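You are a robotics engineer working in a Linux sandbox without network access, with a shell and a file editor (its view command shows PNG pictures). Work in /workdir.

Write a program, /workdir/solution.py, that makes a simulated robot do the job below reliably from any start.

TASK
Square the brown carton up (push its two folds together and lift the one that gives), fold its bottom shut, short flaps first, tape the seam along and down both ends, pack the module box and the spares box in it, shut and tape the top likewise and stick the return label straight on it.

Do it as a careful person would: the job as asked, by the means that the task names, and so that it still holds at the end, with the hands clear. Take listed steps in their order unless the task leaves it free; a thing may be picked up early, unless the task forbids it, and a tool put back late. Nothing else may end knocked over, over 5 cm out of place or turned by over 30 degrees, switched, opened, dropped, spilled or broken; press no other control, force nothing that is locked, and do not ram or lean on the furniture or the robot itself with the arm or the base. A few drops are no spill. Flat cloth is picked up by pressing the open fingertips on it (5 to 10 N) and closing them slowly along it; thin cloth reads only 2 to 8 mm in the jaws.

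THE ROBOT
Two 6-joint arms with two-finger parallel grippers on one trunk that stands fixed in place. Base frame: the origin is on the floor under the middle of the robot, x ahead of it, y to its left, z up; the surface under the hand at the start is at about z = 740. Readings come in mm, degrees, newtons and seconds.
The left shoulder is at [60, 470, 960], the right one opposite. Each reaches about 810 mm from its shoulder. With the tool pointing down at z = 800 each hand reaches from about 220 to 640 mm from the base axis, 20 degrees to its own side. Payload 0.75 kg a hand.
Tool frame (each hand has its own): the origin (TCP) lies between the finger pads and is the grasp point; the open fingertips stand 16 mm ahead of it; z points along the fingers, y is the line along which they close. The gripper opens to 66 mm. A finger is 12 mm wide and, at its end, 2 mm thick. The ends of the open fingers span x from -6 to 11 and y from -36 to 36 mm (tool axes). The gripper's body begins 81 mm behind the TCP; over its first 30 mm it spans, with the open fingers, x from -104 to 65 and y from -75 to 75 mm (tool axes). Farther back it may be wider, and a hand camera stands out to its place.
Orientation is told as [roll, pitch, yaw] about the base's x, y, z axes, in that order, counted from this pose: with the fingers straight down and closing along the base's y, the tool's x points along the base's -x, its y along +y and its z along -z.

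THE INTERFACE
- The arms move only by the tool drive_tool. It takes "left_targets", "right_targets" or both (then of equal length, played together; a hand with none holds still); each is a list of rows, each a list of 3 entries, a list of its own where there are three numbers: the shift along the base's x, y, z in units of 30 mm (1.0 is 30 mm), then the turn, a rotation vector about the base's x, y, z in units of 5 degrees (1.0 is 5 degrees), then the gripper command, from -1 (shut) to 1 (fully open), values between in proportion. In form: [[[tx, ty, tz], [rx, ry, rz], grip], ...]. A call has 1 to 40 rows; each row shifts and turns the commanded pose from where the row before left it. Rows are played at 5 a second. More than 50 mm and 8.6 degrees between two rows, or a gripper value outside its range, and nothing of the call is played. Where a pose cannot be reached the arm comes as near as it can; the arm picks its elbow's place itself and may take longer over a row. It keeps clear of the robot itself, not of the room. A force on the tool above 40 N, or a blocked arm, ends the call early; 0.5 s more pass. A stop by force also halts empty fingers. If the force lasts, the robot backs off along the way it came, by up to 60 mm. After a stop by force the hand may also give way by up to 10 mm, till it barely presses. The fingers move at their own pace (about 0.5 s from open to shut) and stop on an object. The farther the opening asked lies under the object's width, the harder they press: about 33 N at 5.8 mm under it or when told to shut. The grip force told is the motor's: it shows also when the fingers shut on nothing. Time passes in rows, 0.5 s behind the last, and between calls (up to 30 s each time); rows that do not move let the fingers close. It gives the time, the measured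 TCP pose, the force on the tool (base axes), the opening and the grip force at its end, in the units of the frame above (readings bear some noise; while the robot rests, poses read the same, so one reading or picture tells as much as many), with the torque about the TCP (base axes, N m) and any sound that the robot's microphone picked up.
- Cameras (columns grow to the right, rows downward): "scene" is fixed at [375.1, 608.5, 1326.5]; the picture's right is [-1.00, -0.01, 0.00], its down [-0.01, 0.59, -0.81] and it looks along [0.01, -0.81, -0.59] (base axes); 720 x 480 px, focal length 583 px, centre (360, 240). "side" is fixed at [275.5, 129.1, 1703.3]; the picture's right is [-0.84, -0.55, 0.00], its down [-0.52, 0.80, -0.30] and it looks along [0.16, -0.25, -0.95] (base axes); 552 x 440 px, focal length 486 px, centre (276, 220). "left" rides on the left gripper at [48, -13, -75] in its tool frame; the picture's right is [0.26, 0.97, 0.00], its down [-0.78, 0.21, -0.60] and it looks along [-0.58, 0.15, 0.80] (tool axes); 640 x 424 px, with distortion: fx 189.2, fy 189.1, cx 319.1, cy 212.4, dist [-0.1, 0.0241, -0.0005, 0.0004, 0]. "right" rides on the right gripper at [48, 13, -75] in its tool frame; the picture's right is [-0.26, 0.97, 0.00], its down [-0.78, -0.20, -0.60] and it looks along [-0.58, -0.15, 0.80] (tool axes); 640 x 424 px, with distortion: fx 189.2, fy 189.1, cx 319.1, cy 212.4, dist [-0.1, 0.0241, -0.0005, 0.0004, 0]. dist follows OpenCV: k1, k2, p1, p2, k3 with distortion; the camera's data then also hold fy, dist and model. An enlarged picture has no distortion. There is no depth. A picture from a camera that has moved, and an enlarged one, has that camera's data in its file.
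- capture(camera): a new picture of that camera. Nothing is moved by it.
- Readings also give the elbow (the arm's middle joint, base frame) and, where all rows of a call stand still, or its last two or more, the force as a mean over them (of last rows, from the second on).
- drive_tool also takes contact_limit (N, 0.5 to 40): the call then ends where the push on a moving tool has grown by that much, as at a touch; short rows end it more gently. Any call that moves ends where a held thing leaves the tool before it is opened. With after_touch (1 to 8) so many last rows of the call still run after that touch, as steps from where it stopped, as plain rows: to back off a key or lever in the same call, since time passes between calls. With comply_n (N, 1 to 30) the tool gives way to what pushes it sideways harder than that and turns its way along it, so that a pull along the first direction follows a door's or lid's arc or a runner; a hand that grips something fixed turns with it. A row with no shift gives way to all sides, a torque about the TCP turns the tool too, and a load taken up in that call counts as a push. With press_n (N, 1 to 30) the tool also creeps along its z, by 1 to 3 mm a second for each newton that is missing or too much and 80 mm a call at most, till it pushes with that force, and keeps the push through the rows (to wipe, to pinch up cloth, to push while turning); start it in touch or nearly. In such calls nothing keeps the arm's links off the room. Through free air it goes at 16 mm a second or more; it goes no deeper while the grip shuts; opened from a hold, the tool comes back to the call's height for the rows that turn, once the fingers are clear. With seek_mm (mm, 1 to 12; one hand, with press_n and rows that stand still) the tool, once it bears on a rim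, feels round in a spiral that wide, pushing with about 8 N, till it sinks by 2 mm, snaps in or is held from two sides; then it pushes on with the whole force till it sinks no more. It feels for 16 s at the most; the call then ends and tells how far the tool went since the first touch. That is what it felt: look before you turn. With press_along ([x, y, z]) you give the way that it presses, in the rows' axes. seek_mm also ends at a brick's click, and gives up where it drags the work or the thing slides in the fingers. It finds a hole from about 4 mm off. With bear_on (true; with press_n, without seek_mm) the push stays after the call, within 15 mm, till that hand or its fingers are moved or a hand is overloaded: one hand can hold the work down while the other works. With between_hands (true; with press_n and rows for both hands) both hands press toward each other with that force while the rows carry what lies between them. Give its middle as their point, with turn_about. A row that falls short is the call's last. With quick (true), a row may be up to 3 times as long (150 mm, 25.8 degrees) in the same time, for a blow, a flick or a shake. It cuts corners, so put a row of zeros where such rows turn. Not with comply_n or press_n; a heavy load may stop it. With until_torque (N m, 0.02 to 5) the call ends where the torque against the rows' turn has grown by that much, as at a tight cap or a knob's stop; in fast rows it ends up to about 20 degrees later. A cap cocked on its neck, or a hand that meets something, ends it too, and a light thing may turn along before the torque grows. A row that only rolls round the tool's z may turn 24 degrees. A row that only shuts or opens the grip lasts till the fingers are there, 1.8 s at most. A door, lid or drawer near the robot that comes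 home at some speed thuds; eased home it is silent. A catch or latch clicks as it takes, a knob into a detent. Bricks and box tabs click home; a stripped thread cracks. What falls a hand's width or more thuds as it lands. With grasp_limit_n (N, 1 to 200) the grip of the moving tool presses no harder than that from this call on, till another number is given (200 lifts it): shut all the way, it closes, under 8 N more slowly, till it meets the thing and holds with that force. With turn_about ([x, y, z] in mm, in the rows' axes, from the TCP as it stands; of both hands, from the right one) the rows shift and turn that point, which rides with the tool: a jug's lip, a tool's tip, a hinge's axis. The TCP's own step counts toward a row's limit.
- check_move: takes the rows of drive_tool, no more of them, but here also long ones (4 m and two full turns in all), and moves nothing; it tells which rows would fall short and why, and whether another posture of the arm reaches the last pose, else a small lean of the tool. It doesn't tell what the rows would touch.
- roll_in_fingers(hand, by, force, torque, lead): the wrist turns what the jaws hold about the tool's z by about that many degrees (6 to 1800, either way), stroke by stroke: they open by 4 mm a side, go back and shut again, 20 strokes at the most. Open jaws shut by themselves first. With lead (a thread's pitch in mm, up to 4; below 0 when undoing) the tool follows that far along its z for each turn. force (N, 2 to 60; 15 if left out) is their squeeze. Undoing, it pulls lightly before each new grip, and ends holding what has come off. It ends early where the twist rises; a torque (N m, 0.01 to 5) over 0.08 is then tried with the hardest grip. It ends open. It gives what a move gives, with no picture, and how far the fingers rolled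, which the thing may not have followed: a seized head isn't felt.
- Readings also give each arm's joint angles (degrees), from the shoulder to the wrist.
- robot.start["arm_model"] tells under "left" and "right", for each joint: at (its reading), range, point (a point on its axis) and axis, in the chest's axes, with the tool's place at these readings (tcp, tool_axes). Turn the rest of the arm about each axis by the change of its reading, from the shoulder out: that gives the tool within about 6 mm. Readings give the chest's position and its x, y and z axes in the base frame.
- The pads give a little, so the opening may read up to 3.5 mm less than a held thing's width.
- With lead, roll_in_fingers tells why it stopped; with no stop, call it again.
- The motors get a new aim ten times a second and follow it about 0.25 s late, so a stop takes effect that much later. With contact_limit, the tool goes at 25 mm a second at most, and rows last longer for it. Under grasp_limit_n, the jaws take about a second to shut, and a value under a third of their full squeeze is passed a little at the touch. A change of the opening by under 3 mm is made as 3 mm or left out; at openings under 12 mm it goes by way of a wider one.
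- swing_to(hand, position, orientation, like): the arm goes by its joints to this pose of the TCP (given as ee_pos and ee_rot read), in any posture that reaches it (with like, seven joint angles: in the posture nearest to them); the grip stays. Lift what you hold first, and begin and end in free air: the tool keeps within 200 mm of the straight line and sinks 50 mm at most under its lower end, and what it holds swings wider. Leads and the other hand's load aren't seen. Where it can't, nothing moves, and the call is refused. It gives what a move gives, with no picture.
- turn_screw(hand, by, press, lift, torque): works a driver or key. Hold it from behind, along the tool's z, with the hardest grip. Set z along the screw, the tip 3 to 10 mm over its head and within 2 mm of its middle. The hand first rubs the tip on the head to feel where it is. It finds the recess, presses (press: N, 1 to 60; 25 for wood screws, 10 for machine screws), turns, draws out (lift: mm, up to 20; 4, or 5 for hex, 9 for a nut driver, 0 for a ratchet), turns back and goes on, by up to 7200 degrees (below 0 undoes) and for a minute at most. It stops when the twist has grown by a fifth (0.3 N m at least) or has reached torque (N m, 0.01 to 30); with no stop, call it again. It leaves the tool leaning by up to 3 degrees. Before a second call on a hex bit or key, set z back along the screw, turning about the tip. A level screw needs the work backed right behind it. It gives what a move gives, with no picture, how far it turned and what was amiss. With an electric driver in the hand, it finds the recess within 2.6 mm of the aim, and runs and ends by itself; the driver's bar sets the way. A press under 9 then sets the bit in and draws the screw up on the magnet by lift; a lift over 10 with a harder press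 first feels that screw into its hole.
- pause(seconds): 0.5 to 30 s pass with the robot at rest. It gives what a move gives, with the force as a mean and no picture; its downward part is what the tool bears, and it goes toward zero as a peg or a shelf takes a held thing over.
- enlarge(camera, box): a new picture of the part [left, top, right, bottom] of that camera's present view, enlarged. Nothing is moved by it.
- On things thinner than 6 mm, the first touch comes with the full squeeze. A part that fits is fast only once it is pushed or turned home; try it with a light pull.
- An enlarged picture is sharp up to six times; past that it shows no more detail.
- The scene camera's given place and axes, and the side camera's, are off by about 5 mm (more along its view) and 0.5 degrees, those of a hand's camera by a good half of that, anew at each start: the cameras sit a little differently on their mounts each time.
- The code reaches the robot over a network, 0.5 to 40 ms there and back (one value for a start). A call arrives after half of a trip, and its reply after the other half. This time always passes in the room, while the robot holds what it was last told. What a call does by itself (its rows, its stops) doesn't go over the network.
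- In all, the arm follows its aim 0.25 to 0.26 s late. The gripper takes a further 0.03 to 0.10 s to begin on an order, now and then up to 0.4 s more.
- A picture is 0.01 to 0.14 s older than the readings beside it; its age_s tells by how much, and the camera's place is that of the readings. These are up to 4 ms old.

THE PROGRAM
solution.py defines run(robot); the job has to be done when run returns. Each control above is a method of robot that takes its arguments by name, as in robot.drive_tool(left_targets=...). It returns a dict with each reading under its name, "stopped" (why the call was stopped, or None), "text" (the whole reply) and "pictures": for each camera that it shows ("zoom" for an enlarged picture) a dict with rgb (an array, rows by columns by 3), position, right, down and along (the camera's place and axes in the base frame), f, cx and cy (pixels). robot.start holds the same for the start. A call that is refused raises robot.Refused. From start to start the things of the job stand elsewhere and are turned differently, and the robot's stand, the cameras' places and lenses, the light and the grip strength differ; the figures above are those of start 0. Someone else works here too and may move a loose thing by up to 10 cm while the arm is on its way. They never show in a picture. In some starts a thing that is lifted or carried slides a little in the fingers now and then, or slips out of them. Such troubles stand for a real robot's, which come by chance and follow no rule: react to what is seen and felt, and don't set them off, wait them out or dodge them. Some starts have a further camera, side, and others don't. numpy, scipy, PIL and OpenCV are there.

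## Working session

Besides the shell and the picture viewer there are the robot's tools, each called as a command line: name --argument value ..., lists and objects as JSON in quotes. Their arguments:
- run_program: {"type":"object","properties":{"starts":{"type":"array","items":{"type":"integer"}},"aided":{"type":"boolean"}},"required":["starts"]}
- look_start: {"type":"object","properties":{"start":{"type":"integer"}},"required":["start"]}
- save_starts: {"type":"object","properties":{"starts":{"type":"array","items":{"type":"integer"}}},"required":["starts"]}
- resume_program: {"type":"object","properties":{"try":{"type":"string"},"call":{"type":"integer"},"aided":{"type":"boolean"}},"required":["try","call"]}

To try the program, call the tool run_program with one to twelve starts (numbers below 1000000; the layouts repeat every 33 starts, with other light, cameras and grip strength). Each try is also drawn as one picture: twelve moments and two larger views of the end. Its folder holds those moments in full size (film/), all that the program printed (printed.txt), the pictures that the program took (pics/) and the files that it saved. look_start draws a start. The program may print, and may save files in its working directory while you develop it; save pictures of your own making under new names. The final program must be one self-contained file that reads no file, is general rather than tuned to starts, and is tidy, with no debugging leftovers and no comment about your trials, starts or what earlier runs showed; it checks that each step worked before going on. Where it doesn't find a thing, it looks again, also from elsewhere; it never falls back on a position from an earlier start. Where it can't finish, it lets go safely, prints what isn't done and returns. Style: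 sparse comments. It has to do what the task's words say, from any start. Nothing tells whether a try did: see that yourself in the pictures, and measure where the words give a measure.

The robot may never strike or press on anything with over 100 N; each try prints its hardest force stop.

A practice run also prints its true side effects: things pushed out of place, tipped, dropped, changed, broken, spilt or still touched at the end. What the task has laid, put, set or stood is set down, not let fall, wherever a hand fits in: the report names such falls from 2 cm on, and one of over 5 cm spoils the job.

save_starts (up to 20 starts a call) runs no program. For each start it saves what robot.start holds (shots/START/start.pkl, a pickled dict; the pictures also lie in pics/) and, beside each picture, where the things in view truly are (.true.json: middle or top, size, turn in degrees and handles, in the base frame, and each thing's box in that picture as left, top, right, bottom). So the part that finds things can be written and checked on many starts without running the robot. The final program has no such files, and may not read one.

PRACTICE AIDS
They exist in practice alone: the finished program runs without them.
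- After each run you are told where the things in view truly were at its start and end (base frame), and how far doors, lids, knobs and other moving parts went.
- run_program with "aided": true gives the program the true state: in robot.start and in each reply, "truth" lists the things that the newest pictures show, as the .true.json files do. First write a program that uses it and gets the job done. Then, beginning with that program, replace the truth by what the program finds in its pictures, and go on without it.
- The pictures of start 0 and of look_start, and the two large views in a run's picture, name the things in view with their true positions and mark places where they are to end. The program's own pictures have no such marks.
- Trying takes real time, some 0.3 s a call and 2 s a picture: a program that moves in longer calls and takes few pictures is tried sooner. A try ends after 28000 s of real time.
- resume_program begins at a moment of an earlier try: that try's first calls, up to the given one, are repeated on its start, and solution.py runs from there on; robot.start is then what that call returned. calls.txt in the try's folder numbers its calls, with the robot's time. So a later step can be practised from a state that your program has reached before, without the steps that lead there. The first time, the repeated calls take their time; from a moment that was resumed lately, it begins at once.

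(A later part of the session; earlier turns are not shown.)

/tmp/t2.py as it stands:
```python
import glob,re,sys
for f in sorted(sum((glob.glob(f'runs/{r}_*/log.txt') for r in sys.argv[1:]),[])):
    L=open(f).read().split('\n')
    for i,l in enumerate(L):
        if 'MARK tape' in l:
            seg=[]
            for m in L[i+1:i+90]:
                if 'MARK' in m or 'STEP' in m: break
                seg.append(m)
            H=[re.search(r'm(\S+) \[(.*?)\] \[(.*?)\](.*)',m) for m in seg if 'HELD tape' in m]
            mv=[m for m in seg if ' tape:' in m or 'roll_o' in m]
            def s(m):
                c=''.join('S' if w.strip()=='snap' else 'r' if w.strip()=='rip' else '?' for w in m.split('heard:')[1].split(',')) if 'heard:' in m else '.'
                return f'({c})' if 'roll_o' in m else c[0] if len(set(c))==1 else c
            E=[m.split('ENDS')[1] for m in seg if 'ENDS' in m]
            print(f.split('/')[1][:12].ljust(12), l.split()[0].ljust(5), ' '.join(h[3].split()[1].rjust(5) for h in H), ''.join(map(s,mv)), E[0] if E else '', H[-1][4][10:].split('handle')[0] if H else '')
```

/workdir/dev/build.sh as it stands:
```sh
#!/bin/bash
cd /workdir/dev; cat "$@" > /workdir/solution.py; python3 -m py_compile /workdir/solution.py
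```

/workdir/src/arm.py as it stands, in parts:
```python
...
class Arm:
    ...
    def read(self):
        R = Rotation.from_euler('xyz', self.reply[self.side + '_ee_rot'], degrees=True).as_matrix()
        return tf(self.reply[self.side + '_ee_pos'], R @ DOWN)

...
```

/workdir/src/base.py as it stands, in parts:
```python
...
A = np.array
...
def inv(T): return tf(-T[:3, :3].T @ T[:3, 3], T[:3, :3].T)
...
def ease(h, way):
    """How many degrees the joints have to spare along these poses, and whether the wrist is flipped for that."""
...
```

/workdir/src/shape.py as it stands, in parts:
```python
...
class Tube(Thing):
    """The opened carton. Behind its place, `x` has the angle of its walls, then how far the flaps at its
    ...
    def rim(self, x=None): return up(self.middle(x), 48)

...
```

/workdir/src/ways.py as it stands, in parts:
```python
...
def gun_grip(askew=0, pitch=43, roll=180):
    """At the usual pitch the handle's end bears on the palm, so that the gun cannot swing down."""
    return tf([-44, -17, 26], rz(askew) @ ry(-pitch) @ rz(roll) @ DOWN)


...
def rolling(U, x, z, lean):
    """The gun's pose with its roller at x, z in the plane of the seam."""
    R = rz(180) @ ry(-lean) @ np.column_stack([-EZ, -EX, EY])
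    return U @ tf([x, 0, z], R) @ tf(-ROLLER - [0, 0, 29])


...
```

run_program --starts '[147,140,160,149,145,150]' --aided true

```text
start 147: the program ran to its end; ended at 1328 s after 753 calls; force stops 0; side effects: none; picture: runs/142_start147/film.png
truly, at the start (base frame, mm): brown carton middle [319.0, -3.0, 742.0], turned -101.0 degrees; module box middle [344.0, 173.0, 755.0], turned 1.0 degrees; brown carton inside top [278.0, 5.0, 813.0], turned -101.0 degrees; spares box middle [273.0, 297.0, 756.0], turned 134.0 degrees; return label middle [503.0, 219.0, 815.0], turned -114.0 degrees; guide pin middle [390.0, 460.0, 753.0], turned -87.0 degrees; brown carton left wall middle [325.0, 26.0, 748.0], turned to 2.0 degrees (shut 90.0, open 0.0); guide pin middle [450.0, 460.0, 753.0], turned -95.0 degrees; brown carton left top flap middle [404.0, 11.0, 748.0], turned to 0.0 degrees (shut 90.0, open 0.0); brown carton front top flap middle [402.0, -20.0, 742.0], turned to 0.0 degrees (shut 90.0, open 0.0); brown carton back wall middle [292.0, -141.0, 751.0], turned to 178.0 degrees (shut 90.0, open 0.0); brown carton back top flap middle [374.0, -157.0, 751.0], turned to 0.0 degrees (shut 90.0, open 0.0); power socket middle [325.0, 460.0, 749.0], turned 3.0 degrees; label feeder middle [533.0, 206.0, 777.0], turned -114.0 degrees; brown carton left bottom flap middle [247.0, 42.0, 748.0], turned to 0.0 degrees (shut 90.0, open 0.0); brown carton front bottom flap middle [237.0, 13.0, 742.0], turned to 0.0 degrees (shut 90.0, open 0.0)
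truly, at the end (base frame, mm): brown carton middle [323.0, -195.0, 790.0], turned 134.0 degrees; module box middle [369.0, -143.0, 762.0], turned -47.0 degrees; brown carton inside top [375.0, -145.0, 748.0], turned 134.0 degrees; spares box middle [371.0, -142.0, 793.0], turned 133.0 degrees; return label middle [350.0, -167.0, 840.0], turned -133.0 degrees; brown carton front top flap middle [348.0, -170.0, 838.0], turned to 90.3 degrees (shut 90.0, open 0.0); brown carton left top flap middle [421.0, -193.0, 834.0], turned to 89.9 degrees (shut 90.0, open 0.0); brown carton back top flap middle [402.0, -121.0, 838.0], turned to 90.2 degrees (shut 90.0, open 0.0); brown carton right top flap middle [329.0, -98.0, 834.0], turned to 89.9 degrees (shut 90.0, open 0.0); brown carton left wall middle [446.0, -219.0, 790.0], turned to 90.5 degrees (shut 90.0, open 0.0); brown carton back wall middle [427.0, -97.0, 790.0], turned to 89.5 degrees (shut 90.0, open 0.0); brown carton right wall middle [305.0, -72.0, 790.0], turned to 90.5 degrees (shut 90.0, open 0.0); brown carton front bottom flap middle [348.0, -170.0, 742.0], turned to 90.0 degrees (shut 90.0, open 0.0); brown carton left bottom flap middle [421.0, -193.0, 745.0], turned to 89.7 degrees (shut 90.0, open 0.0); brown carton back bottom flap middle [402.0, -121.0, 742.0], turned to 90.0 degrees (shut 90.0, open 0.0); brown carton right bottom flap middle [329.0, -98.0, 745.0], turned to 89.7 degrees (shut 90.0, open 0.0)
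truly, parts that move: brown carton left wall turns from 90 (shut) to 0 (open) degrees: 2 at the start, 2 to 135 on the way, 90.5 at the end; brown carton left top flap turns from 90 (shut) to 0 (open) degrees: 0 at the start, 0 to 105.1 on the way, 89.9 at the end; brown carton front top flap turns from 90 (shut) to 0 (open) degrees: 0 at the start, -58.9 to 90.4 on the way, 90.3 at the end; brown carton back wall turns from 90 (shut) to 0 (open) degrees: 178 at the start, 45 to 178 on the way, 89.5 at the end; brown carton back top flap turns from 90 (shut) to 0 (open) degrees: 0 at the start, -57.1 to 90.4 on the way, 90.2 at the end; brown carton left bottom flap turns from 90 (shut) to 0 (open) degrees: 0 at the start, 0 to 108.1 on the way, 89.7 at the end; brown carton front bottom flap turns from 90 (shut) to 0 (open) degrees: 0 at the start, 0 to 90.4 on the way, 90 at the end; brown carton right top flap turns from 90 (shut) to 0 (open) degrees: -0 at the start, -0 to 108.9 on the way, 89.9 at the end

start 140: the program ran to its end; ended at 1188 s after 657 calls; force stops 0; side effects: none; picture: runs/142_start140/film.png
truly, at the start (base frame, mm): brown carton middle [463.0, -96.0, 742.0], turned -76.0 degrees; module box middle [403.0, 92.0, 755.0], turned -2.0 degrees; brown carton inside top [422.0, -106.0, 813.0], turned -76.0 degrees; spares box middle [447.0, 308.0, 756.0], turned -97.0 degrees; return label middle [637.0, 142.0, 815.0], turned -61.0 degrees; brown carton left bottom flap middle [378.0, -86.0, 748.0], turned to 0.0 degrees (shut 90.0, open 0.0); brown carton front bottom flap middle [382.0, -116.0, 742.0], turned to 0.0 degrees (shut 90.0, open 0.0); brown carton left wall middle [456.0, -66.0, 748.0], turned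 to 2.0 degrees (shut 90.0, open 0.0); brown carton back bottom flap middle [415.0, -252.0, 751.0], turned to 0.0 degrees (shut 90.0, open 0.0); brown carton left top flap middle [533.0, -47.0, 748.0], turned to 0.0 degrees (shut 90.0, open 0.0); brown carton back wall middle [497.0, -231.0, 751.0], turned to 178.0 degrees (shut 90.0, open 0.0); brown carton right bottom flap middle [426.0, -280.0, 744.0], turned to -0.0 degrees (shut 90.0, open 0.0); brown carton front top flap middle [544.0, -75.0, 742.0], turned to 0.0 degrees (shut 90.0, open 0.0); brown carton right wall middle [504.0, -261.0, 744.0], turned to 2.0 degrees (shut 90.0, open 0.0); brown carton back top flap middle [578.0, -211.0, 751.0], turned to 0.0 degrees (shut 90.0, open 0.0); power socket middle [425.0, 410.0, 749.0], turned 3.0 degrees
truly, at the end (base frame, mm): brown carton middle [474.0, -118.0, 790.0], turned -46.0 degrees; module box middle [418.0, -168.0, 762.0], turned 133.0 degrees; brown carton inside top [422.0, -168.0, 748.0], turned -46.0 degrees; spares box middle [419.0, -168.0, 793.0], turned -48.0 degrees; return label middle [393.0, -191.0, 840.0], turned -138.0 degrees; brown carton left top flap middle [374.0, -120.0, 834.0], turned to 89.9 degrees (shut 90.0, open 0.0); brown carton back top flap middle [393.0, -191.0, 838.0], turned to 90.2 degrees (shut 90.0, open 0.0); brown carton front top flap middle [448.0, -143.0, 838.0], turned to 90.2 degrees (shut 90.0, open 0.0); brown carton left wall middle [350.0, -93.0, 790.0], turned to 91.4 degrees (shut 90.0, open 0.0); brown carton back wall middle [368.0, -215.0, 790.0], turned to 88.6 degrees (shut 90.0, open 0.0); brown carton right top flap middle [467.0, -214.0, 834.0], turned to 89.9 degrees (shut 90.0, open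 0.0); brown carton left bottom flap middle [374.0, -120.0, 745.0], turned to 89.7 degrees (shut 90.0, open 0.0); brown carton right wall middle [491.0, -240.0, 790.0], turned to 91.4 degrees (shut 90.0, open 0.0); brown carton back bottom flap middle [393.0, -191.0, 742.0], turned to 90.0 degrees (shut 90.0, open 0.0); brown carton front bottom flap middle [448.0, -143.0, 742.0], turned to 90.0 degrees (shut 90.0, open 0.0); blue tape gun middle [519.0, -418.0, 769.0], turned 24.0 degrees
truly, parts that move: brown carton left bottom flap turns from 90 (shut) to 0 (open) degrees: 0 at the start, 0 to 109.5 on the way, 89.7 at the end; brown carton front bottom flap turns from 90 (shut) to 0 (open) degrees: 0 at the start, 0 to 90.4 on the way, 90 at the end; brown carton left wall turns from 90 (shut) to 0 (open) degrees: 2 at the start, 2 to 135 on the way, 91.4 at the end; brown carton back bottom flap turns from 90 (shut) to 0 (open) degrees: 0 at the start, 0 to 90.4 on the way, 90 at the end; brown carton left top flap turns from 90 (shut) to 0 (open) degrees: 0 at the start, -0.2 to 98.7 on the way, 89.9 at the end; brown carton back wall turns from 90 (shut) to 0 (open) degrees: 178 at the start, 45 to 178 on the way, 88.6 at the end; brown carton right bottom flap turns from 90 (shut) to 0 (open) degrees: -0 at the start, -0 to 106.8 on the way, 89.7 at the end; brown carton front top flap turns from 90 (shut) to 0 (open) degrees: 0 at the start, -57.1 to 90.4 on the way, 90.2 at the end

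start 160: the program ran to its end; ended at 1501 s after 852 calls; force stops 0; side effects: none; picture: runs/142_start160/film.png
truly, at the start (base frame, mm): brown carton middle [359.0, -160.0, 742.0], turned -90.0 degrees; module box middle [288.0, 29.0, 755.0], turned 1.0 degrees; brown carton inside top [317.0, -160.0, 813.0], turned -90.0 degrees; spares box middle [296.0, 159.0, 756.0], turned -97.0 degrees; return label middle [446.0, 105.0, 815.0], turned -68.0 degrees; label feeder middle [477.0, 117.0, 777.0], turned -68.0 degrees; brown carton left wall middle [359.0, -130.0, 748.0], turned to 2.0 degrees (shut 90.0, open 0.0); brown carton left bottom flap middle [279.0, -130.0, 748.0], turned to 0.0 degrees (shut 90.0, open 0.0); brown carton left top flap middle [439.0, -131.0, 748.0], turned to 0.0 degrees (shut 90.0, open 0.0); guide pin middle [390.0, 310.0, 753.0], turned -87.0 degrees; brown carton front bottom flap middle [275.0, -160.0, 742.0], turned to 0.0 degrees (shut 90.0, open 0.0); power socket middle [325.0, 310.0, 749.0], turned 3.0 degrees; brown carton front top flap middle [443.0, -161.0, 742.0], turned to 0.0 degrees (shut 90.0, open 0.0); guide pin middle [450.0, 310.0, 753.0], turned -95.0 degrees; brown carton back bottom flap middle [274.0, -300.0, 751.0], turned to 0.0 degrees (shut 90.0, open 0.0); brown carton back wall middle [358.0, -300.0, 751.0], turned to 178.0 degrees (shut 90.0, open 0.0)
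truly, at the end (base frame, mm): brown carton middle [437.0, -121.0, 790.0], turned -47.0 degrees; module box middle [382.0, -170.0, 762.0], turned -48.0 degrees; brown carton inside top [385.0, -170.0, 748.0], turned -47.0 degrees; spares box middle [382.0, -170.0, 793.0], turned 132.0 degrees; return label middle [355.0, -190.0, 840.0], turned -138.0 degrees; brown carton left top flap middle [338.0, -121.0, 834.0], turned to 89.9 degrees (shut 90.0, open 0.0); brown carton back top flap middle [356.0, -193.0, 838.0], turned to 90.2 degrees (shut 90.0, open 0.0); brown carton front top flap middle [411.0, -146.0, 838.0], turned to 90.2 degrees (shut 90.0, open 0.0); brown carton left wall middle [314.0, -95.0, 790.0], turned to 91.3 degrees (shut 90.0, open 0.0); brown carton back wall middle [330.0, -217.0, 790.0], turned to 88.7 degrees (shut 90.0, open 0.0); brown carton right top flap middle [429.0, -217.0, 834.0], turned to 89.9 degrees (shut 90.0, open 0.0); brown carton left bottom flap middle [338.0, -121.0, 745.0], turned to 89.7 degrees (shut 90.0, open 0.0); brown carton right wall middle [453.0, -244.0, 790.0], turned to 91.3 degrees (shut 90.0, open 0.0); brown carton back bottom flap middle [356.0, -193.0, 742.0], turned to 90.0 degrees (shut 90.0, open 0.0); brown carton front bottom flap middle [411.0, -146.0, 742.0], turned to 90.0 degrees (shut 90.0, open 0.0); brown carton right bottom flap middle [429.0, -217.0, 745.0], turned to 89.7 degrees (shut 90.0, open 0.0)
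truly, parts that move: brown carton left wall turns from 90 (shut) to 0 (open) degrees: 2 at the start, 2 to 135 on the way, 91.3 at the end; brown carton left bottom flap turns from 90 (shut) to 0 (open) degrees: 0 at the start, -0.3 to 109.2 on the way, 89.7 at the end; brown carton left top flap turns from 90 (shut) to 0 (open) degrees: 0 at the start, 0 to 108.9 on the way, 89.9 at the end; brown carton front bottom flap turns from 90 (shut) to 0 (open) degrees: 0 at the start, -1.5 to 90.4 on the way, 90 at the end; brown carton front top flap turns from 90 (shut) to 0 (open) degrees: 0 at the start, -57.3 to 90.4 on the way, 90.2 at the end; brown carton back bottom flap turns from 90 (shut) to 0 (open) degrees: 0 at the start, -1.5 to 90.4 on the way, 90 at the end; brown carton back wall turns from 90 (shut) to 0 (open) degrees: 178 at the start, 45 to 178 on the way, 88.7 at the end; brown carton right wall turns from 90 (shut) to 0 (open) degrees: 2 at the start, 2 to 135 on the way, 91.3 at the end
[137] 1 the walls do not stand square
[459] 6 the module box has moved
[536] 6 stopped in row 6 (right hand): the held thing left the tool; the commanded pose is now the measured one

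start 149: the program ran to its end; ended at 1880 s after 1051 calls; force stops 0; side effects: none; picture: runs/142_start149/film.png
truly, at the start (base frame, mm): brown carton middle [433.0, 13.0, 742.0], turned -86.0 degrees; module box middle [448.0, 164.0, 755.0], turned -178.0 degrees; brown carton inside top [391.0, 11.0, 813.0], turned -86.0 degrees; spares box middle [479.0, 275.0, 756.0], turned -153.0 degrees; return label middle [582.0, 251.0, 815.0], turned -87.0 degrees; brown carton front bottom flap middle [350.0, 8.0, 742.0], turned to 0.0 degrees (shut 90.0, open 0.0); brown carton left bottom flap middle [352.0, 38.0, 748.0], turned to 0.0 degrees (shut 90.0, open 0.0); brown carton back bottom flap middle [359.0, -132.0, 751.0], turned to 0.0 degrees (shut 90.0, open 0.0); brown carton left wall middle [431.0, 44.0, 748.0], turned to 2.0 degrees (shut 90.0, open 0.0); brown carton back wall middle [443.0, -126.0, 751.0], turned to 178.0 degrees (shut 90.0, open 0.0); brown carton right bottom flap middle [365.0, -161.0, 744.0], turned to -0.0 degrees (shut 90.0, open 0.0); brown carton left top flap middle [511.0, 49.0, 748.0], turned to 0.0 degrees (shut 90.0, open 0.0); brown carton front top flap middle [517.0, 19.0, 742.0], turned to 0.0 degrees (shut 90.0, open 0.0); power socket middle [375.0, 510.0, 749.0], turned 3.0 degrees; guide pin middle [440.0, 510.0, 753.0], turned -87.0 degrees; brown carton back top flap middle [526.0, -121.0, 751.0], turned to 0.0 degrees (shut 90.0, open 0.0)
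truly, at the end (base frame, mm): brown carton middle [367.0, -161.0, 790.0], turned 136.0 degrees; module box middle [408.0, -111.0, 762.0], turned -46.0 degrees; brown carton inside top [416.0, -109.0, 748.0], turned 136.0 degrees; spares box middle [409.0, -109.0, 793.0], turned 133.0 degrees; return label middle [582.0, 251.0, 815.0], turned -87.0 degrees; brown carton right top flap middle [369.0, -64.0, 834.0], turned to 90.0 degrees (shut 90.0, open 0.0); brown carton front top flap middle [391.0, -135.0, 838.0], turned to 90.3 degrees (shut 90.0, open 0.0); brown carton back top flap middle [443.0, -84.0, 838.0], turned to 90.3 degrees (shut 90.0, open 0.0); brown carton right wall middle [344.0, -39.0, 790.0], turned to 90.9 degrees (shut 90.0, open 0.0); brown carton left top flap middle [466.0, -155.0, 834.0], turned to 90.0 degrees (shut 90.0, open 0.0); brown carton back wall middle [468.0, -58.0, 790.0], turned to 89.1 degrees (shut 90.0, open 0.0); brown carton right bottom flap middle [369.0, -64.0, 745.0], turned to 89.7 degrees (shut 90.0, open 0.0); brown carton front bottom flap middle [391.0, -135.0, 742.0], turned to 90.0 degrees (shut 90.0, open 0.0); brown carton back bottom flap middle [443.0, -84.0, 742.0], turned to 90.0 degrees (shut 90.0, open 0.0); brown carton left wall middle [491.0, -180.0, 790.0], turned to 90.9 degrees (shut 90.0, open 0.0); brown carton left bottom flap middle [466.0, -155.0, 745.0], turned to 89.7 degrees (shut 90.0, open 0.0)
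truly, parts that move: brown carton front bottom flap turns from 90 (shut) to 0 (open) degrees: 0 at the start, 0 to 90.4 on the way, 90 at the end; brown carton left bottom flap turns from 90 (shut) to 0 (open) degrees: 0 at the start, 0 to 101.8 on the way, 89.7 at the end; brown carton back bottom flap turns from 90 (shut) to 0 (open) degrees: 0 at the start, 0 to 90.4 on the way, 90 at the end; brown carton left wall turns from 90 (shut) to 0 (open) degrees: 2 at the start, 2 to 135 on the way, 90.9 at the end; brown carton back wall turns from 90 (shut) to 0 (open) degrees: 178 at the start, 45 to 178 on the way, 89.1 at the end; brown carton right bottom flap turns from 90 (shut) to 0 (open) degrees: -0 at the start, -0 to 105.8 on the way, 89.7 at the end; brown carton left top flap turns from 90 (shut) to 0 (open) degrees: 0 at the start, 0 to 105.1 on the way, 90 at the end; brown carton front top flap turns from 90 (shut) to 0 (open) degrees: 0 at the start, -57.3 to 90.3 on the way, 90.3 at the end
[42] 1 stopped in row 7 (left hand): the held thing left the tool; the commanded pose is now the measured one
[294] 3 stopped in row 39 (right hand): the held thing left the tool; the commanded pose is now the measured one
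[337] 3 the tape gun is hard to reach
[755] 8 stopped in row 34 (right hand): the held thing left the tool; the commanded pose is now the measured one
[829] 8 the tape gun is hard to reach
[866] 8 the right arm cannot get there
[902] 8 the right arm cannot get there
[938] 8 the right arm cannot get there
[974] 8 the right arm cannot get there
[1010] 8 the right arm cannot get there
[1046] 8 the right arm cannot get there
Not done 8

start 145: the program ran to its end; ended at 1319 s after 767 calls; force stops 0; side effects: none; picture: runs/142_start145/film.png
truly, at the start (base frame, mm): brown carton middle [341.0, -153.0, 742.0], turned -52.0 degrees; module box middle [291.0, 62.0, 755.0], turned 133.0 degrees; brown carton inside top [308.0, -179.0, 813.0], turned -52.0 degrees; spares box middle [351.0, 232.0, 756.0], turned -97.0 degrees; return label middle [503.0, 104.0, 815.0], turned -78.0 degrees; brown carton left wall middle [322.0, -129.0, 748.0], turned to 2.0 degrees (shut 90.0, open 0.0); brown carton left bottom flap middle [259.0, -178.0, 748.0], turned to 0.0 degrees (shut 90.0, open 0.0); brown carton front bottom flap middle [275.0, -204.0, 742.0], turned to 0.0 degrees (shut 90.0, open 0.0); brown carton left top flap middle [385.0, -80.0, 748.0], turned to 0.0 degrees (shut 90.0, open 0.0); brown carton front top flap middle [407.0, -101.0, 742.0], turned to 0.0 degrees (shut 90.0, open 0.0); brown carton back wall middle [427.0, -263.0, 751.0], turned to 178.0 degrees (shut 90.0, open 0.0); brown carton back bottom flap middle [361.0, -314.0, 751.0], turned to 0.0 degrees (shut 90.0, open 0.0); brown carton back top flap middle [493.0, -211.0, 751.0], turned to 0.0 degrees (shut 90.0, open 0.0); brown carton right wall middle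 [446.0, -287.0, 744.0], turned to 2.0 degrees (shut 90.0, open 0.0); label feeder middle [535.0, 111.0, 777.0], turned -78.0 degrees; brown carton right top flap middle [509.0, -237.0, 744.0], turned to -0.0 degrees (shut 90.0, open 0.0)
truly, at the end (base frame, mm): module box middle [381.0, -163.0, 762.0], turned -48.0 degrees; brown carton inside top [380.0, -164.0, 748.0], turned -47.0 degrees; spares box middle [376.0, -163.0, 793.0], turned -49.0 degrees; return label middle [360.0, -180.0, 840.0], turned -137.0 degrees; brown carton back top flap middle [351.0, -186.0, 838.0], turned to 90.3 degrees (shut 90.0, open 0.0); brown carton left top flap middle [333.0, -115.0, 834.0], turned to 89.9 degrees (shut 90.0, open 0.0); brown carton front top flap middle [407.0, -140.0, 838.0], turned to 90.2 degrees (shut 90.0, open 0.0); brown carton right top flap middle [425.0, -211.0, 834.0], turned to 89.9 degrees (shut 90.0, open 0.0); brown carton back wall middle [325.0, -210.0, 790.0], turned to 88.5 degrees (shut 90.0, open 0.0); brown carton left wall middle [310.0, -88.0, 790.0], turned to 91.5 degrees (shut 90.0, open 0.0); blue tape gun middle [385.0, -473.0, 769.0], turned 0.0 degrees; brown carton right wall middle [448.0, -238.0, 790.0], turned to 91.5 degrees (shut 90.0, open 0.0); brown carton back bottom flap middle [351.0, -186.0, 742.0], turned to 90.0 degrees (shut 90.0, open 0.0); brown carton left bottom flap middle [333.0, -115.0, 745.0], turned to 89.7 degrees (shut 90.0, open 0.0); brown carton front bottom flap middle [407.0, -140.0, 742.0], turned to 90.0 degrees (shut 90.0, open 0.0); leaflet middle [680.0, -232.0, 873.0], turned -92.0 degrees
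truly, parts that move: brown carton left wall turns from 90 (shut) to 0 (open) degrees: 2 at the start, 2 to 135 on the way, 91.5 at the end; brown carton left bottom flap turns from 90 (shut) to 0 (open) degrees: 0 at the start, 0 to 106.3 on the way, 89.7 at the end; brown carton front bottom flap turns from 90 (shut) to 0 (open) degrees: 0 at the start, 0 to 90.4 on the way, 90 at the end; brown carton left top flap turns from 90 (shut) to 0 (open) degrees: 0 at the start, 0 to 105.7 on the way, 89.9 at the end; brown carton front top flap turns from 90 (shut) to 0 (open) degrees: 0 at the start, -57.1 to 90.4 on the way, 90.2 at the end; brown carton back wall turns from 90 (shut) to 0 (open) degrees: 178 at the start, 45 to 178 on the way, 88.5 at the end; brown carton back bottom flap turns from 90 (shut) to 0 (open) degrees: 0 at the start, 0 to 90.4 on the way, 90 at the end; brown carton back top flap turns from 90 (shut) to 0 (open) degrees: 0 at the start, -58.6 to 90.4 on the way, 90.3 at the end
[374] 6 the module box has moved
[467] 7 stopped in row 8 (left hand): the held thing left the tool; the commanded pose is now the measured one

start 150: the program ran to its end; ended at 1229 s after 676 calls; force stops 0; side effects: none; picture: runs/142_start150/film.png
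truly, at the start (base frame, mm): brown carton middle [281.0, -21.0, 742.0], turned -75.0 degrees; module box middle [514.0, 71.0, 755.0], turned -102.0 degrees; brown carton inside top [240.0, -32.0, 813.0], turned -75.0 degrees; spares box middle [283.0, 253.0, 756.0], turned 134.0 degrees; return label middle [413.0, 285.0, 815.0], turned -74.0 degrees; label feeder middle [445.0, 294.0, 777.0], turned -74.0 degrees; brown carton back top flap middle [397.0, -135.0, 751.0], turned to 0.0 degrees (shut 90.0, open 0.0); brown carton back wall middle [316.0, -156.0, 751.0], turned to 178.0 degrees (shut 90.0, open 0.0); brown carton front top flap middle [362.0, 0.0, 742.0], turned to 0.0 degrees (shut 90.0, open 0.0); brown carton left top flap middle [351.0, 28.0, 748.0], turned to 0.0 degrees (shut 90.0, open 0.0); brown carton left wall middle [274.0, 8.0, 748.0], turned to 2.0 degrees (shut 90.0, open 0.0); brown carton right top flap middle [401.0, -166.0, 744.0], turned to -0.0 degrees (shut 90.0, open 0.0); brown carton right wall middle [324.0, -186.0, 744.0], turned to 2.0 degrees (shut 90.0, open 0.0); brown carton back bottom flap middle [235.0, -178.0, 751.0], turned to 0.0 degrees (shut 90.0, open 0.0); brown carton front bottom flap middle [200.0, -42.0, 742.0], turned to 0.0 degrees (shut 90.0, open 0.0); brown carton left bottom flap middle [196.0, -12.0, 748.0], turned to 0.0 degrees (shut 90.0, open 0.0)
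truly, at the end (base frame, mm): brown carton middle [427.0, -109.0, 790.0], turned -46.0 degrees; module box middle [374.0, -157.0, 762.0], turned 135.0 degrees; brown carton inside top [376.0, -159.0, 748.0], turned -46.0 degrees; spares box middle [375.0, -156.0, 793.0], turned 134.0 degrees; return label middle [348.0, -180.0, 840.0], turned -136.0 degrees; brown carton left top flap middle [327.0, -111.0, 834.0], turned to 89.9 degrees (shut 90.0, open 0.0); brown carton back top flap middle [347.0, -182.0, 838.0], turned to 90.2 degrees (shut 90.0, open 0.0); brown carton front top flap middle [402.0, -134.0, 838.0], turned to 90.2 degrees (shut 90.0, open 0.0); brown carton left wall middle [303.0, -85.0, 790.0], turned to 91.4 degrees (shut 90.0, open 0.0); brown carton back wall middle [322.0, -207.0, 790.0], turned to 88.6 degrees (shut 90.0, open 0.0); brown carton right top flap middle [421.0, -204.0, 834.0], turned to 89.9 degrees (shut 90.0, open 0.0); brown carton left bottom flap middle [327.0, -111.0, 745.0], turned to 89.7 degrees (shut 90.0, open 0.0); brown carton right wall middle [446.0, -231.0, 790.0], turned to 91.4 degrees (shut 90.0, open 0.0); brown carton back bottom flap middle [347.0, -182.0, 742.0], turned to 90.0 degrees (shut 90.0, open 0.0); blue tape gun middle [467.0, -353.0, 769.0], turned 2.0 degrees; leaflet middle [696.0, -47.0, 873.0], turned -92.0 degrees
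truly, parts that move: brown carton back top flap turns from 90 (shut) to 0 (open) degrees: 0 at the start, -58.8 to 90.4 on the way, 90.2 at the end; brown carton back wall turns from 90 (shut) to 0 (open) degrees: 178 at the start, 45 to 178 on the way, 88.6 at the end; brown carton front top flap turns from 90 (shut) to 0 (open) degrees: 0 at the start, -57.6 to 90.4 on the way, 90.2 at the end; brown carton left top flap turns from 90 (shut) to 0 (open) degrees: 0 at the start, 0 to 109.1 on the way, 89.9 at the end; brown carton left wall turns from 90 (shut) to 0 (open) degrees: 2 at the start, 2 to 135 on the way, 91.4 at the end; brown carton right top flap turns from 90 (shut) to 0 (open) degrees: -0 at the start, -0 to 105.3 on the way, 89.9 at the end; brown carton right wall turns from 90 (shut) to 0 (open) degrees: 2 at the start, 2 to 135 on the way, 91.4 at the end; brown carton back bottom flap turns from 90 (shut) to 0 (open) degrees: 0 at the start, -0.7 to 90.4 on the way, 90 at the end
[371] 6 the module box has moved
```

```bash
cd /workdir; python3 /tmp/t2.py 142
```

```text
142_start140 [222]   0.2  -0.1 ......(r)(r)..rr....r..(r)(r).S  [True, True] e [-0 5 3] 
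142_start140 [535]  -0.3  -0.3 .......(r)(r).r.r....r..(r)(r).S  [True, True] e [0 5 2] 
142_start145 [247]  -3.5 -10.9 .......(r)(r)..rr....r..(r)(r).S  [True, True] e [2 3 8] 
142_start145 [625]   0.3    -4 ....(r)(r)r..r....r..(r)(r).S  [True, True] e [2 3 7] 
142_start147 [310]    -8  -0.9 .........(r)(r)..rr....r..(r)(r).S  [True, True] e [0 6 -0] 
142_start147 [624]  -9.4    -0 .........(r)(r)..rr....r..(r)(r).S  [True, True] e [-0 5 -0] 
142_start149 [264]  -6.2  -1.6 .....(r)(r)..rr....r..(r)(r).S.  e [3 1 -1] 
142_start149 [405]  -7.1  -3.4 .....(r)(r)..rr....r..(r)(r).S.  [True, True] e [5 1 -1] 
142_start149 [719] -11.9  -0.4 .....(r)(r)..rr....r..(r)(.)(.)(.).(.)(.)(.)(.).S  e [3 -0 0] 
142_start150 [224]  -9.4    -0 .......(r)(r)..rr....r..(r)(r).S  [True, True] e [-1 4 3] 
142_start150 [556]  -7.7  -1.8 .....(r)(r)..rr....r..(r)(r).S  [True, True] e [-1 5 3] 
142_start160 [305]  -9.6   0.5 .....(r)(r)r..r....r..(r)(r).S  [True, True] e [2 -0 0] 
142_start160 [730]  -9.1   1.2 ......(r)(r).r.r....rr.(r)(rSr).S  [True, True] e [3 0 -1] 
```

```bash
cd /workdir; W=175 ./L 142_start149 719 760 | grep -v "SEE" | tail -28; W=175 ./L 142_start149 760 870 | grep "SEE\|TROUB\|HELD\|MARK" | tail -22
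```

```text
[732] tape:1877 r [553 -210 1000] e[4 2 -2] 1d F[19 5 0] w21.8
[733] tape:1878 r [552 -212 999] e[3 0 -3] 1d F[1 0 0] w21.8 heard: rip
[734] tape:1879 r [479 -141 1012] e[-3 7 -3] 1d F[12 6 5] w21.8 heard: rip, rip
[735] tape:1880 l [368 -50 871] e[-2 1 -4] 1d F[1 -2 -6] o
[736] tape:1881 l [398 -5 875] e[2 2 1] F[-9 8 1] w33.0
[737] tape:1882 l [399 -7 845] e[3 0 2] F[1 -1 5] w33.0
[738] tape:1883 l [400 -6 844] e[4 1 1] 1d F[7 -7 21] w32.6
[739] tape:1884 r [276 49 995] e[-8 7 -6] 2d F[1 -16 -1] w21.8 heard: rip, rip, rip, rip, rip
[740] tape:1885 l [398 -6 844] e[2 1 1] 2d F[9 -9 23] w33.0 | r [239 87 970] e[-1 3 0] 1d F[2 -22 -6] w21.8
[741] tape:1888 l [398 -6 844] e[2 1 1] 2d F[7 -7 23] w33.3 | r [233 91 945] e[-2 2 1] 1d F[3 -23 -5] w21.8
[742] roll_o:1852 l [397 -5 844] e[1 2 1] 2d F[9 -8 24] w33.3 | r [237 86 945] e[1 -1 11] 2d F[-5 8 2] w22.1 heard: rip
[743] roll_o:1852 l [397 -5 844] e[0 2 1] 2d F[7 -5 26] w33.3 | r [224 91 927] e[-12 3 18] 5d F[-8 16 8] w21.8
[744] roll_o:1852 l [397 -4 844] e[0 3 1] 2d F[3 -2 26] w33.3 | r [223 92 925] e[-13 4 17] 6d F[-11 14 7] w21.8
[745] roll_o:1852 l [397 -4 844] e[0 3 1] 2d F[6 -5 23] w33.3 | r [223 91 926] e[-13 3 17] 6d F[-9 11 8] w21.8
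[746] tape:1888 l [397 -4 844] e[0 3 1] 2d F[-1 3 27] w33.3 | r [232 89 936] e[-3 0 1] 5d F[-2 2 -4] w21.8
[747] roll_o:1852 l [397 -4 844] e[0 3 1] 2d F[-2 1 24] w33.3 | r [233 88 939] e[-3 0 14] 2d F[-5 9 3] w21.8
[748] roll_o:1852 l [397 -4 844] e[0 3 1] 2d F[3 -3 25] w33.3 | r [233 87 939] e[-3 -1 13] 3d F[-6 4 3] w21.8
[749] roll_o:1852 l [397 -4 844] e[0 3 1] 2d F[5 -4 24] w33.3 | r [234 87 940] e[-2 -1 14] 3d F[-8 -6 3] w22.1
[750] roll_o:1852 l [397 -4 844] e[0 3 1] 2d F[4 -5 24] w33.3 | r [224 91 924] e[-12 3 25] 6d F[-13 18 12] w21.8
[751] tape:1893 r [222 99 910] e[-2 -1 1] 1d F[2 -24 -3] w21.8
[752] tape:1895 r [447 -109 1081] e[4 2 -2] 1d F[-5 -5 -10] w21.8 heard: snap
[753] seal:1918 l [397 -5 853] e[0 2 -5] 1d F[3 -3 -7] w33.0
[754] seal:1919 l [402 44 919] e[3 1 -4] F[10 -9 -3] w33.0
[755] put_ba:1539 l [400 331 986] e[0 1 -4] F[-4 2 -2] w33.0 | r [455 -346 917] e[57 -17 106] 34d F[1 1 0] stopped: stopped in row 34 (right hand): the held thing left the too
[755] TROUBLE stopped in row 34 (right hand): the held thing left the tool; the commanded pose is now the measured seal:1920 put_back:1539 enter:888 travel:903 go:820 check:83
[758] MARK let_go
[759] let_go:2088 l [400 331 1036] e[0 0 0] F[-1 0 -6] w33.0
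[760] let_go:2088 r [406 -344 933] e[-4 -1 -9] 2d F[7 4 -4]
[765] SEE carton upright [413 -89 -40 90 89 91 94 90] m0.97 s214 err [-1 1 0 1 -2 1 3 0] z790 up1.000 of [214, 35, 92, 164, 208, 113, 166]
[770] SEE carton upright [413 -87 -40 90 87 91 94 90] m0.96 s166 err [-1 3 -1 1 -3 1 4 0] z790 up1.000
[778] SEE carton upright [412 -87 -40 90 86 91 95 90] m0.79 s68 err [-2 3 0 1 -4 1 5 0] z790 up1.000
[791] SEE carton upright [414 -90 -40 90 94 90 88 90] m0.87 s128 err [0 0 -1 1 3 0 -2 0] z790 up1.000 of [128, 27, 48, 93, 117, 73, 85]
[797] SEE tape gun [427 -307 10] m0.00 s0 LOST
[802] SEE tape gun [427 -307 10] m0.00 s0 LOST
[829] SEE tape gun [692 -186 -109] m0.82 s140 
[829] TROUBLE the tape gun is hard to reach seal:1916 take_gun:1834 grasp:1506 approach:1473 <lambda>:1506 plan:1828
[832] MARK let_go
[839] SEE carton upright [417 -109 -44 90 94 90 88 90] m0.97 s224 err [-1 1 0 1 4 0 -2 0] z790 up1.000 of [224, 32, 89, 165, 202, 99, 177]
[844] SEE carton upright [417 -107 -44 90 94 90 87 90] m0.93 s161 err [-1 3 -1 1 4 0 -4 0] z790 up1.000
[852] SEE carton upright [418 -109 -44 90 93 90 91 90] m0.75 s59 err [0 1 0 1 3 0 1 0] z790 up1.000
[865] SEE carton upright [418 -110 -44 90 95 90 88 90] m0.90 s120 err [0 0 -1 1 5 0 -2 0] z790 up1.000 of [119, 21, 40, 84, 119, 73, 74]
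[866] TROUBLE the right arm cannot get there seal:1916 take_gun:1832 shove_gun:1816 grasp:1506 approach:1467 enter:875 route:866
[869] MARK let_go
```

```bash
cd /workdir; python3 - <<'E'
exec(open('/workdir/dev/st.py').read())
grip = inv(gun_grip())
def way(U, lean, z): return [rolling(U,*p) @ inv(grip) for p in ((0,14,0),(-112,14,-48),(-125,-17,lean),(-116,z,lean),(-140,z,lean+6),(-140,50,-25))]
for st in ('inverted','upright'):
  for x in ([380,-170,-46],[430,-170,-46],[380,-122,-45],[415,-90,-43]):
    out=[]
    for lean in (-62,-66,-70,-74):
        out.append(str([int(ease('right', way(Tube(st, A(x)+[0,0,d], 90, [90]*4).rim(), lean, -45))[0]) for d in (-8,-4,0,6)]))
    print(st[:3], x, *out)
E
```

```text
inv [380, -170, -46] [28, 29, 29, 29] [24, 29, 29, 29] [21, 26, 29, 29] [17, 22, 27, 29]
inv [430, -170, -46] [28, 30, 30, 29] [24, 29, 30, 29] [21, 26, 30, 29] [17, 23, 27, 29]
inv [380, -122, -45] [16, 24, 29, 30] [11, 20, 26, 30] [6, 16, 22, 30] [-99, 12, 19, 26]
inv [415, -90, -43] [-99, 18, 25, 31] [-99, 14, 22, 30] [-99, 10, 19, 27] [-99, 6, 15, 24]
upr [380, -170, -46] [22, 22, 22, 21] [16, 16, 16, 16] [0, 0, 0, 0] [-16, -16, -16, -16]
upr [430, -170, -46] [22, 24, 23, 22] [16, 16, 16, 16] [0, 0, 0, 0] [-16, -16, -16, -16]
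upr [380, -122, -45] [12, 18, 23, 23] [7, 14, 16, 16] [0, 0, 0, 0] [-16, -16, -16, -16]
upr [415, -90, -43] [5, 14, 20, 26] [-3, 9, 16, 16] [-99, 0, 0, 0] [-99, -16, -16, -16]
```

```bash
cd /workdir; wc -l src/*.py; cat b.sh; cat src/build.sh; ls runs | tail -20
```

```text
   245 src/arm.py
   196 src/base.py
   207 src/hook.py
   635 src/job.py
   137 src/know.py
   166 src/plan.py
   221 src/see.py
   187 src/shape.py
    24 src/t_sv.py
    90 src/view.py
   246 src/ways.py
  2354 total
#!/bin/bash
# b.sh "python settings" [run call]  -> solution.py with hooks; with run+call embeds the state for resume
cd /workdir/src; cat base.py view.py shape.py see.py arm.py ways.py plan.py know.py job.py hook.py > ../solution.py; echo "$1" >> ../solution.py
if [ -n "$2" ]; then python3 - "$2" "$3" <<'P'
import sys, pickle, zlib, base64, glob
S = pickle.load(open(glob.glob(f'/workdir/runs/{sys.argv[1]}*/log.pkl')[0], 'rb'))[1]
s = [s for s in S.values() if pickle.loads(s)[0] == int(sys.argv[2])][0]
open('/workdir/solution.py', 'a').write(f'Dev.STATE = {base64.b64encode(zlib.compress(s))!r}\n'); print('resume at call', pickle.loads(s)[0])
P
fi
python3 -m py_compile ../solution.py; python3 -m pyflakes ../solution.py 2>/dev/null | grep -v "imported but\|redefinition"
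#!/bin/bash
cd /workdir/src; cat "$@" > /workdir/solution.py; python3 -m py_compile /workdir/solution.py
135_start77
136_start77
137_start77
138_start77
139_start140
139_start143
139_start144
139_start147
139_start151
139_start156
139_start157
139_start160
140_start147
141_start147
142_start140
142_start145
142_start147
142_start149
142_start150
142_start160
```

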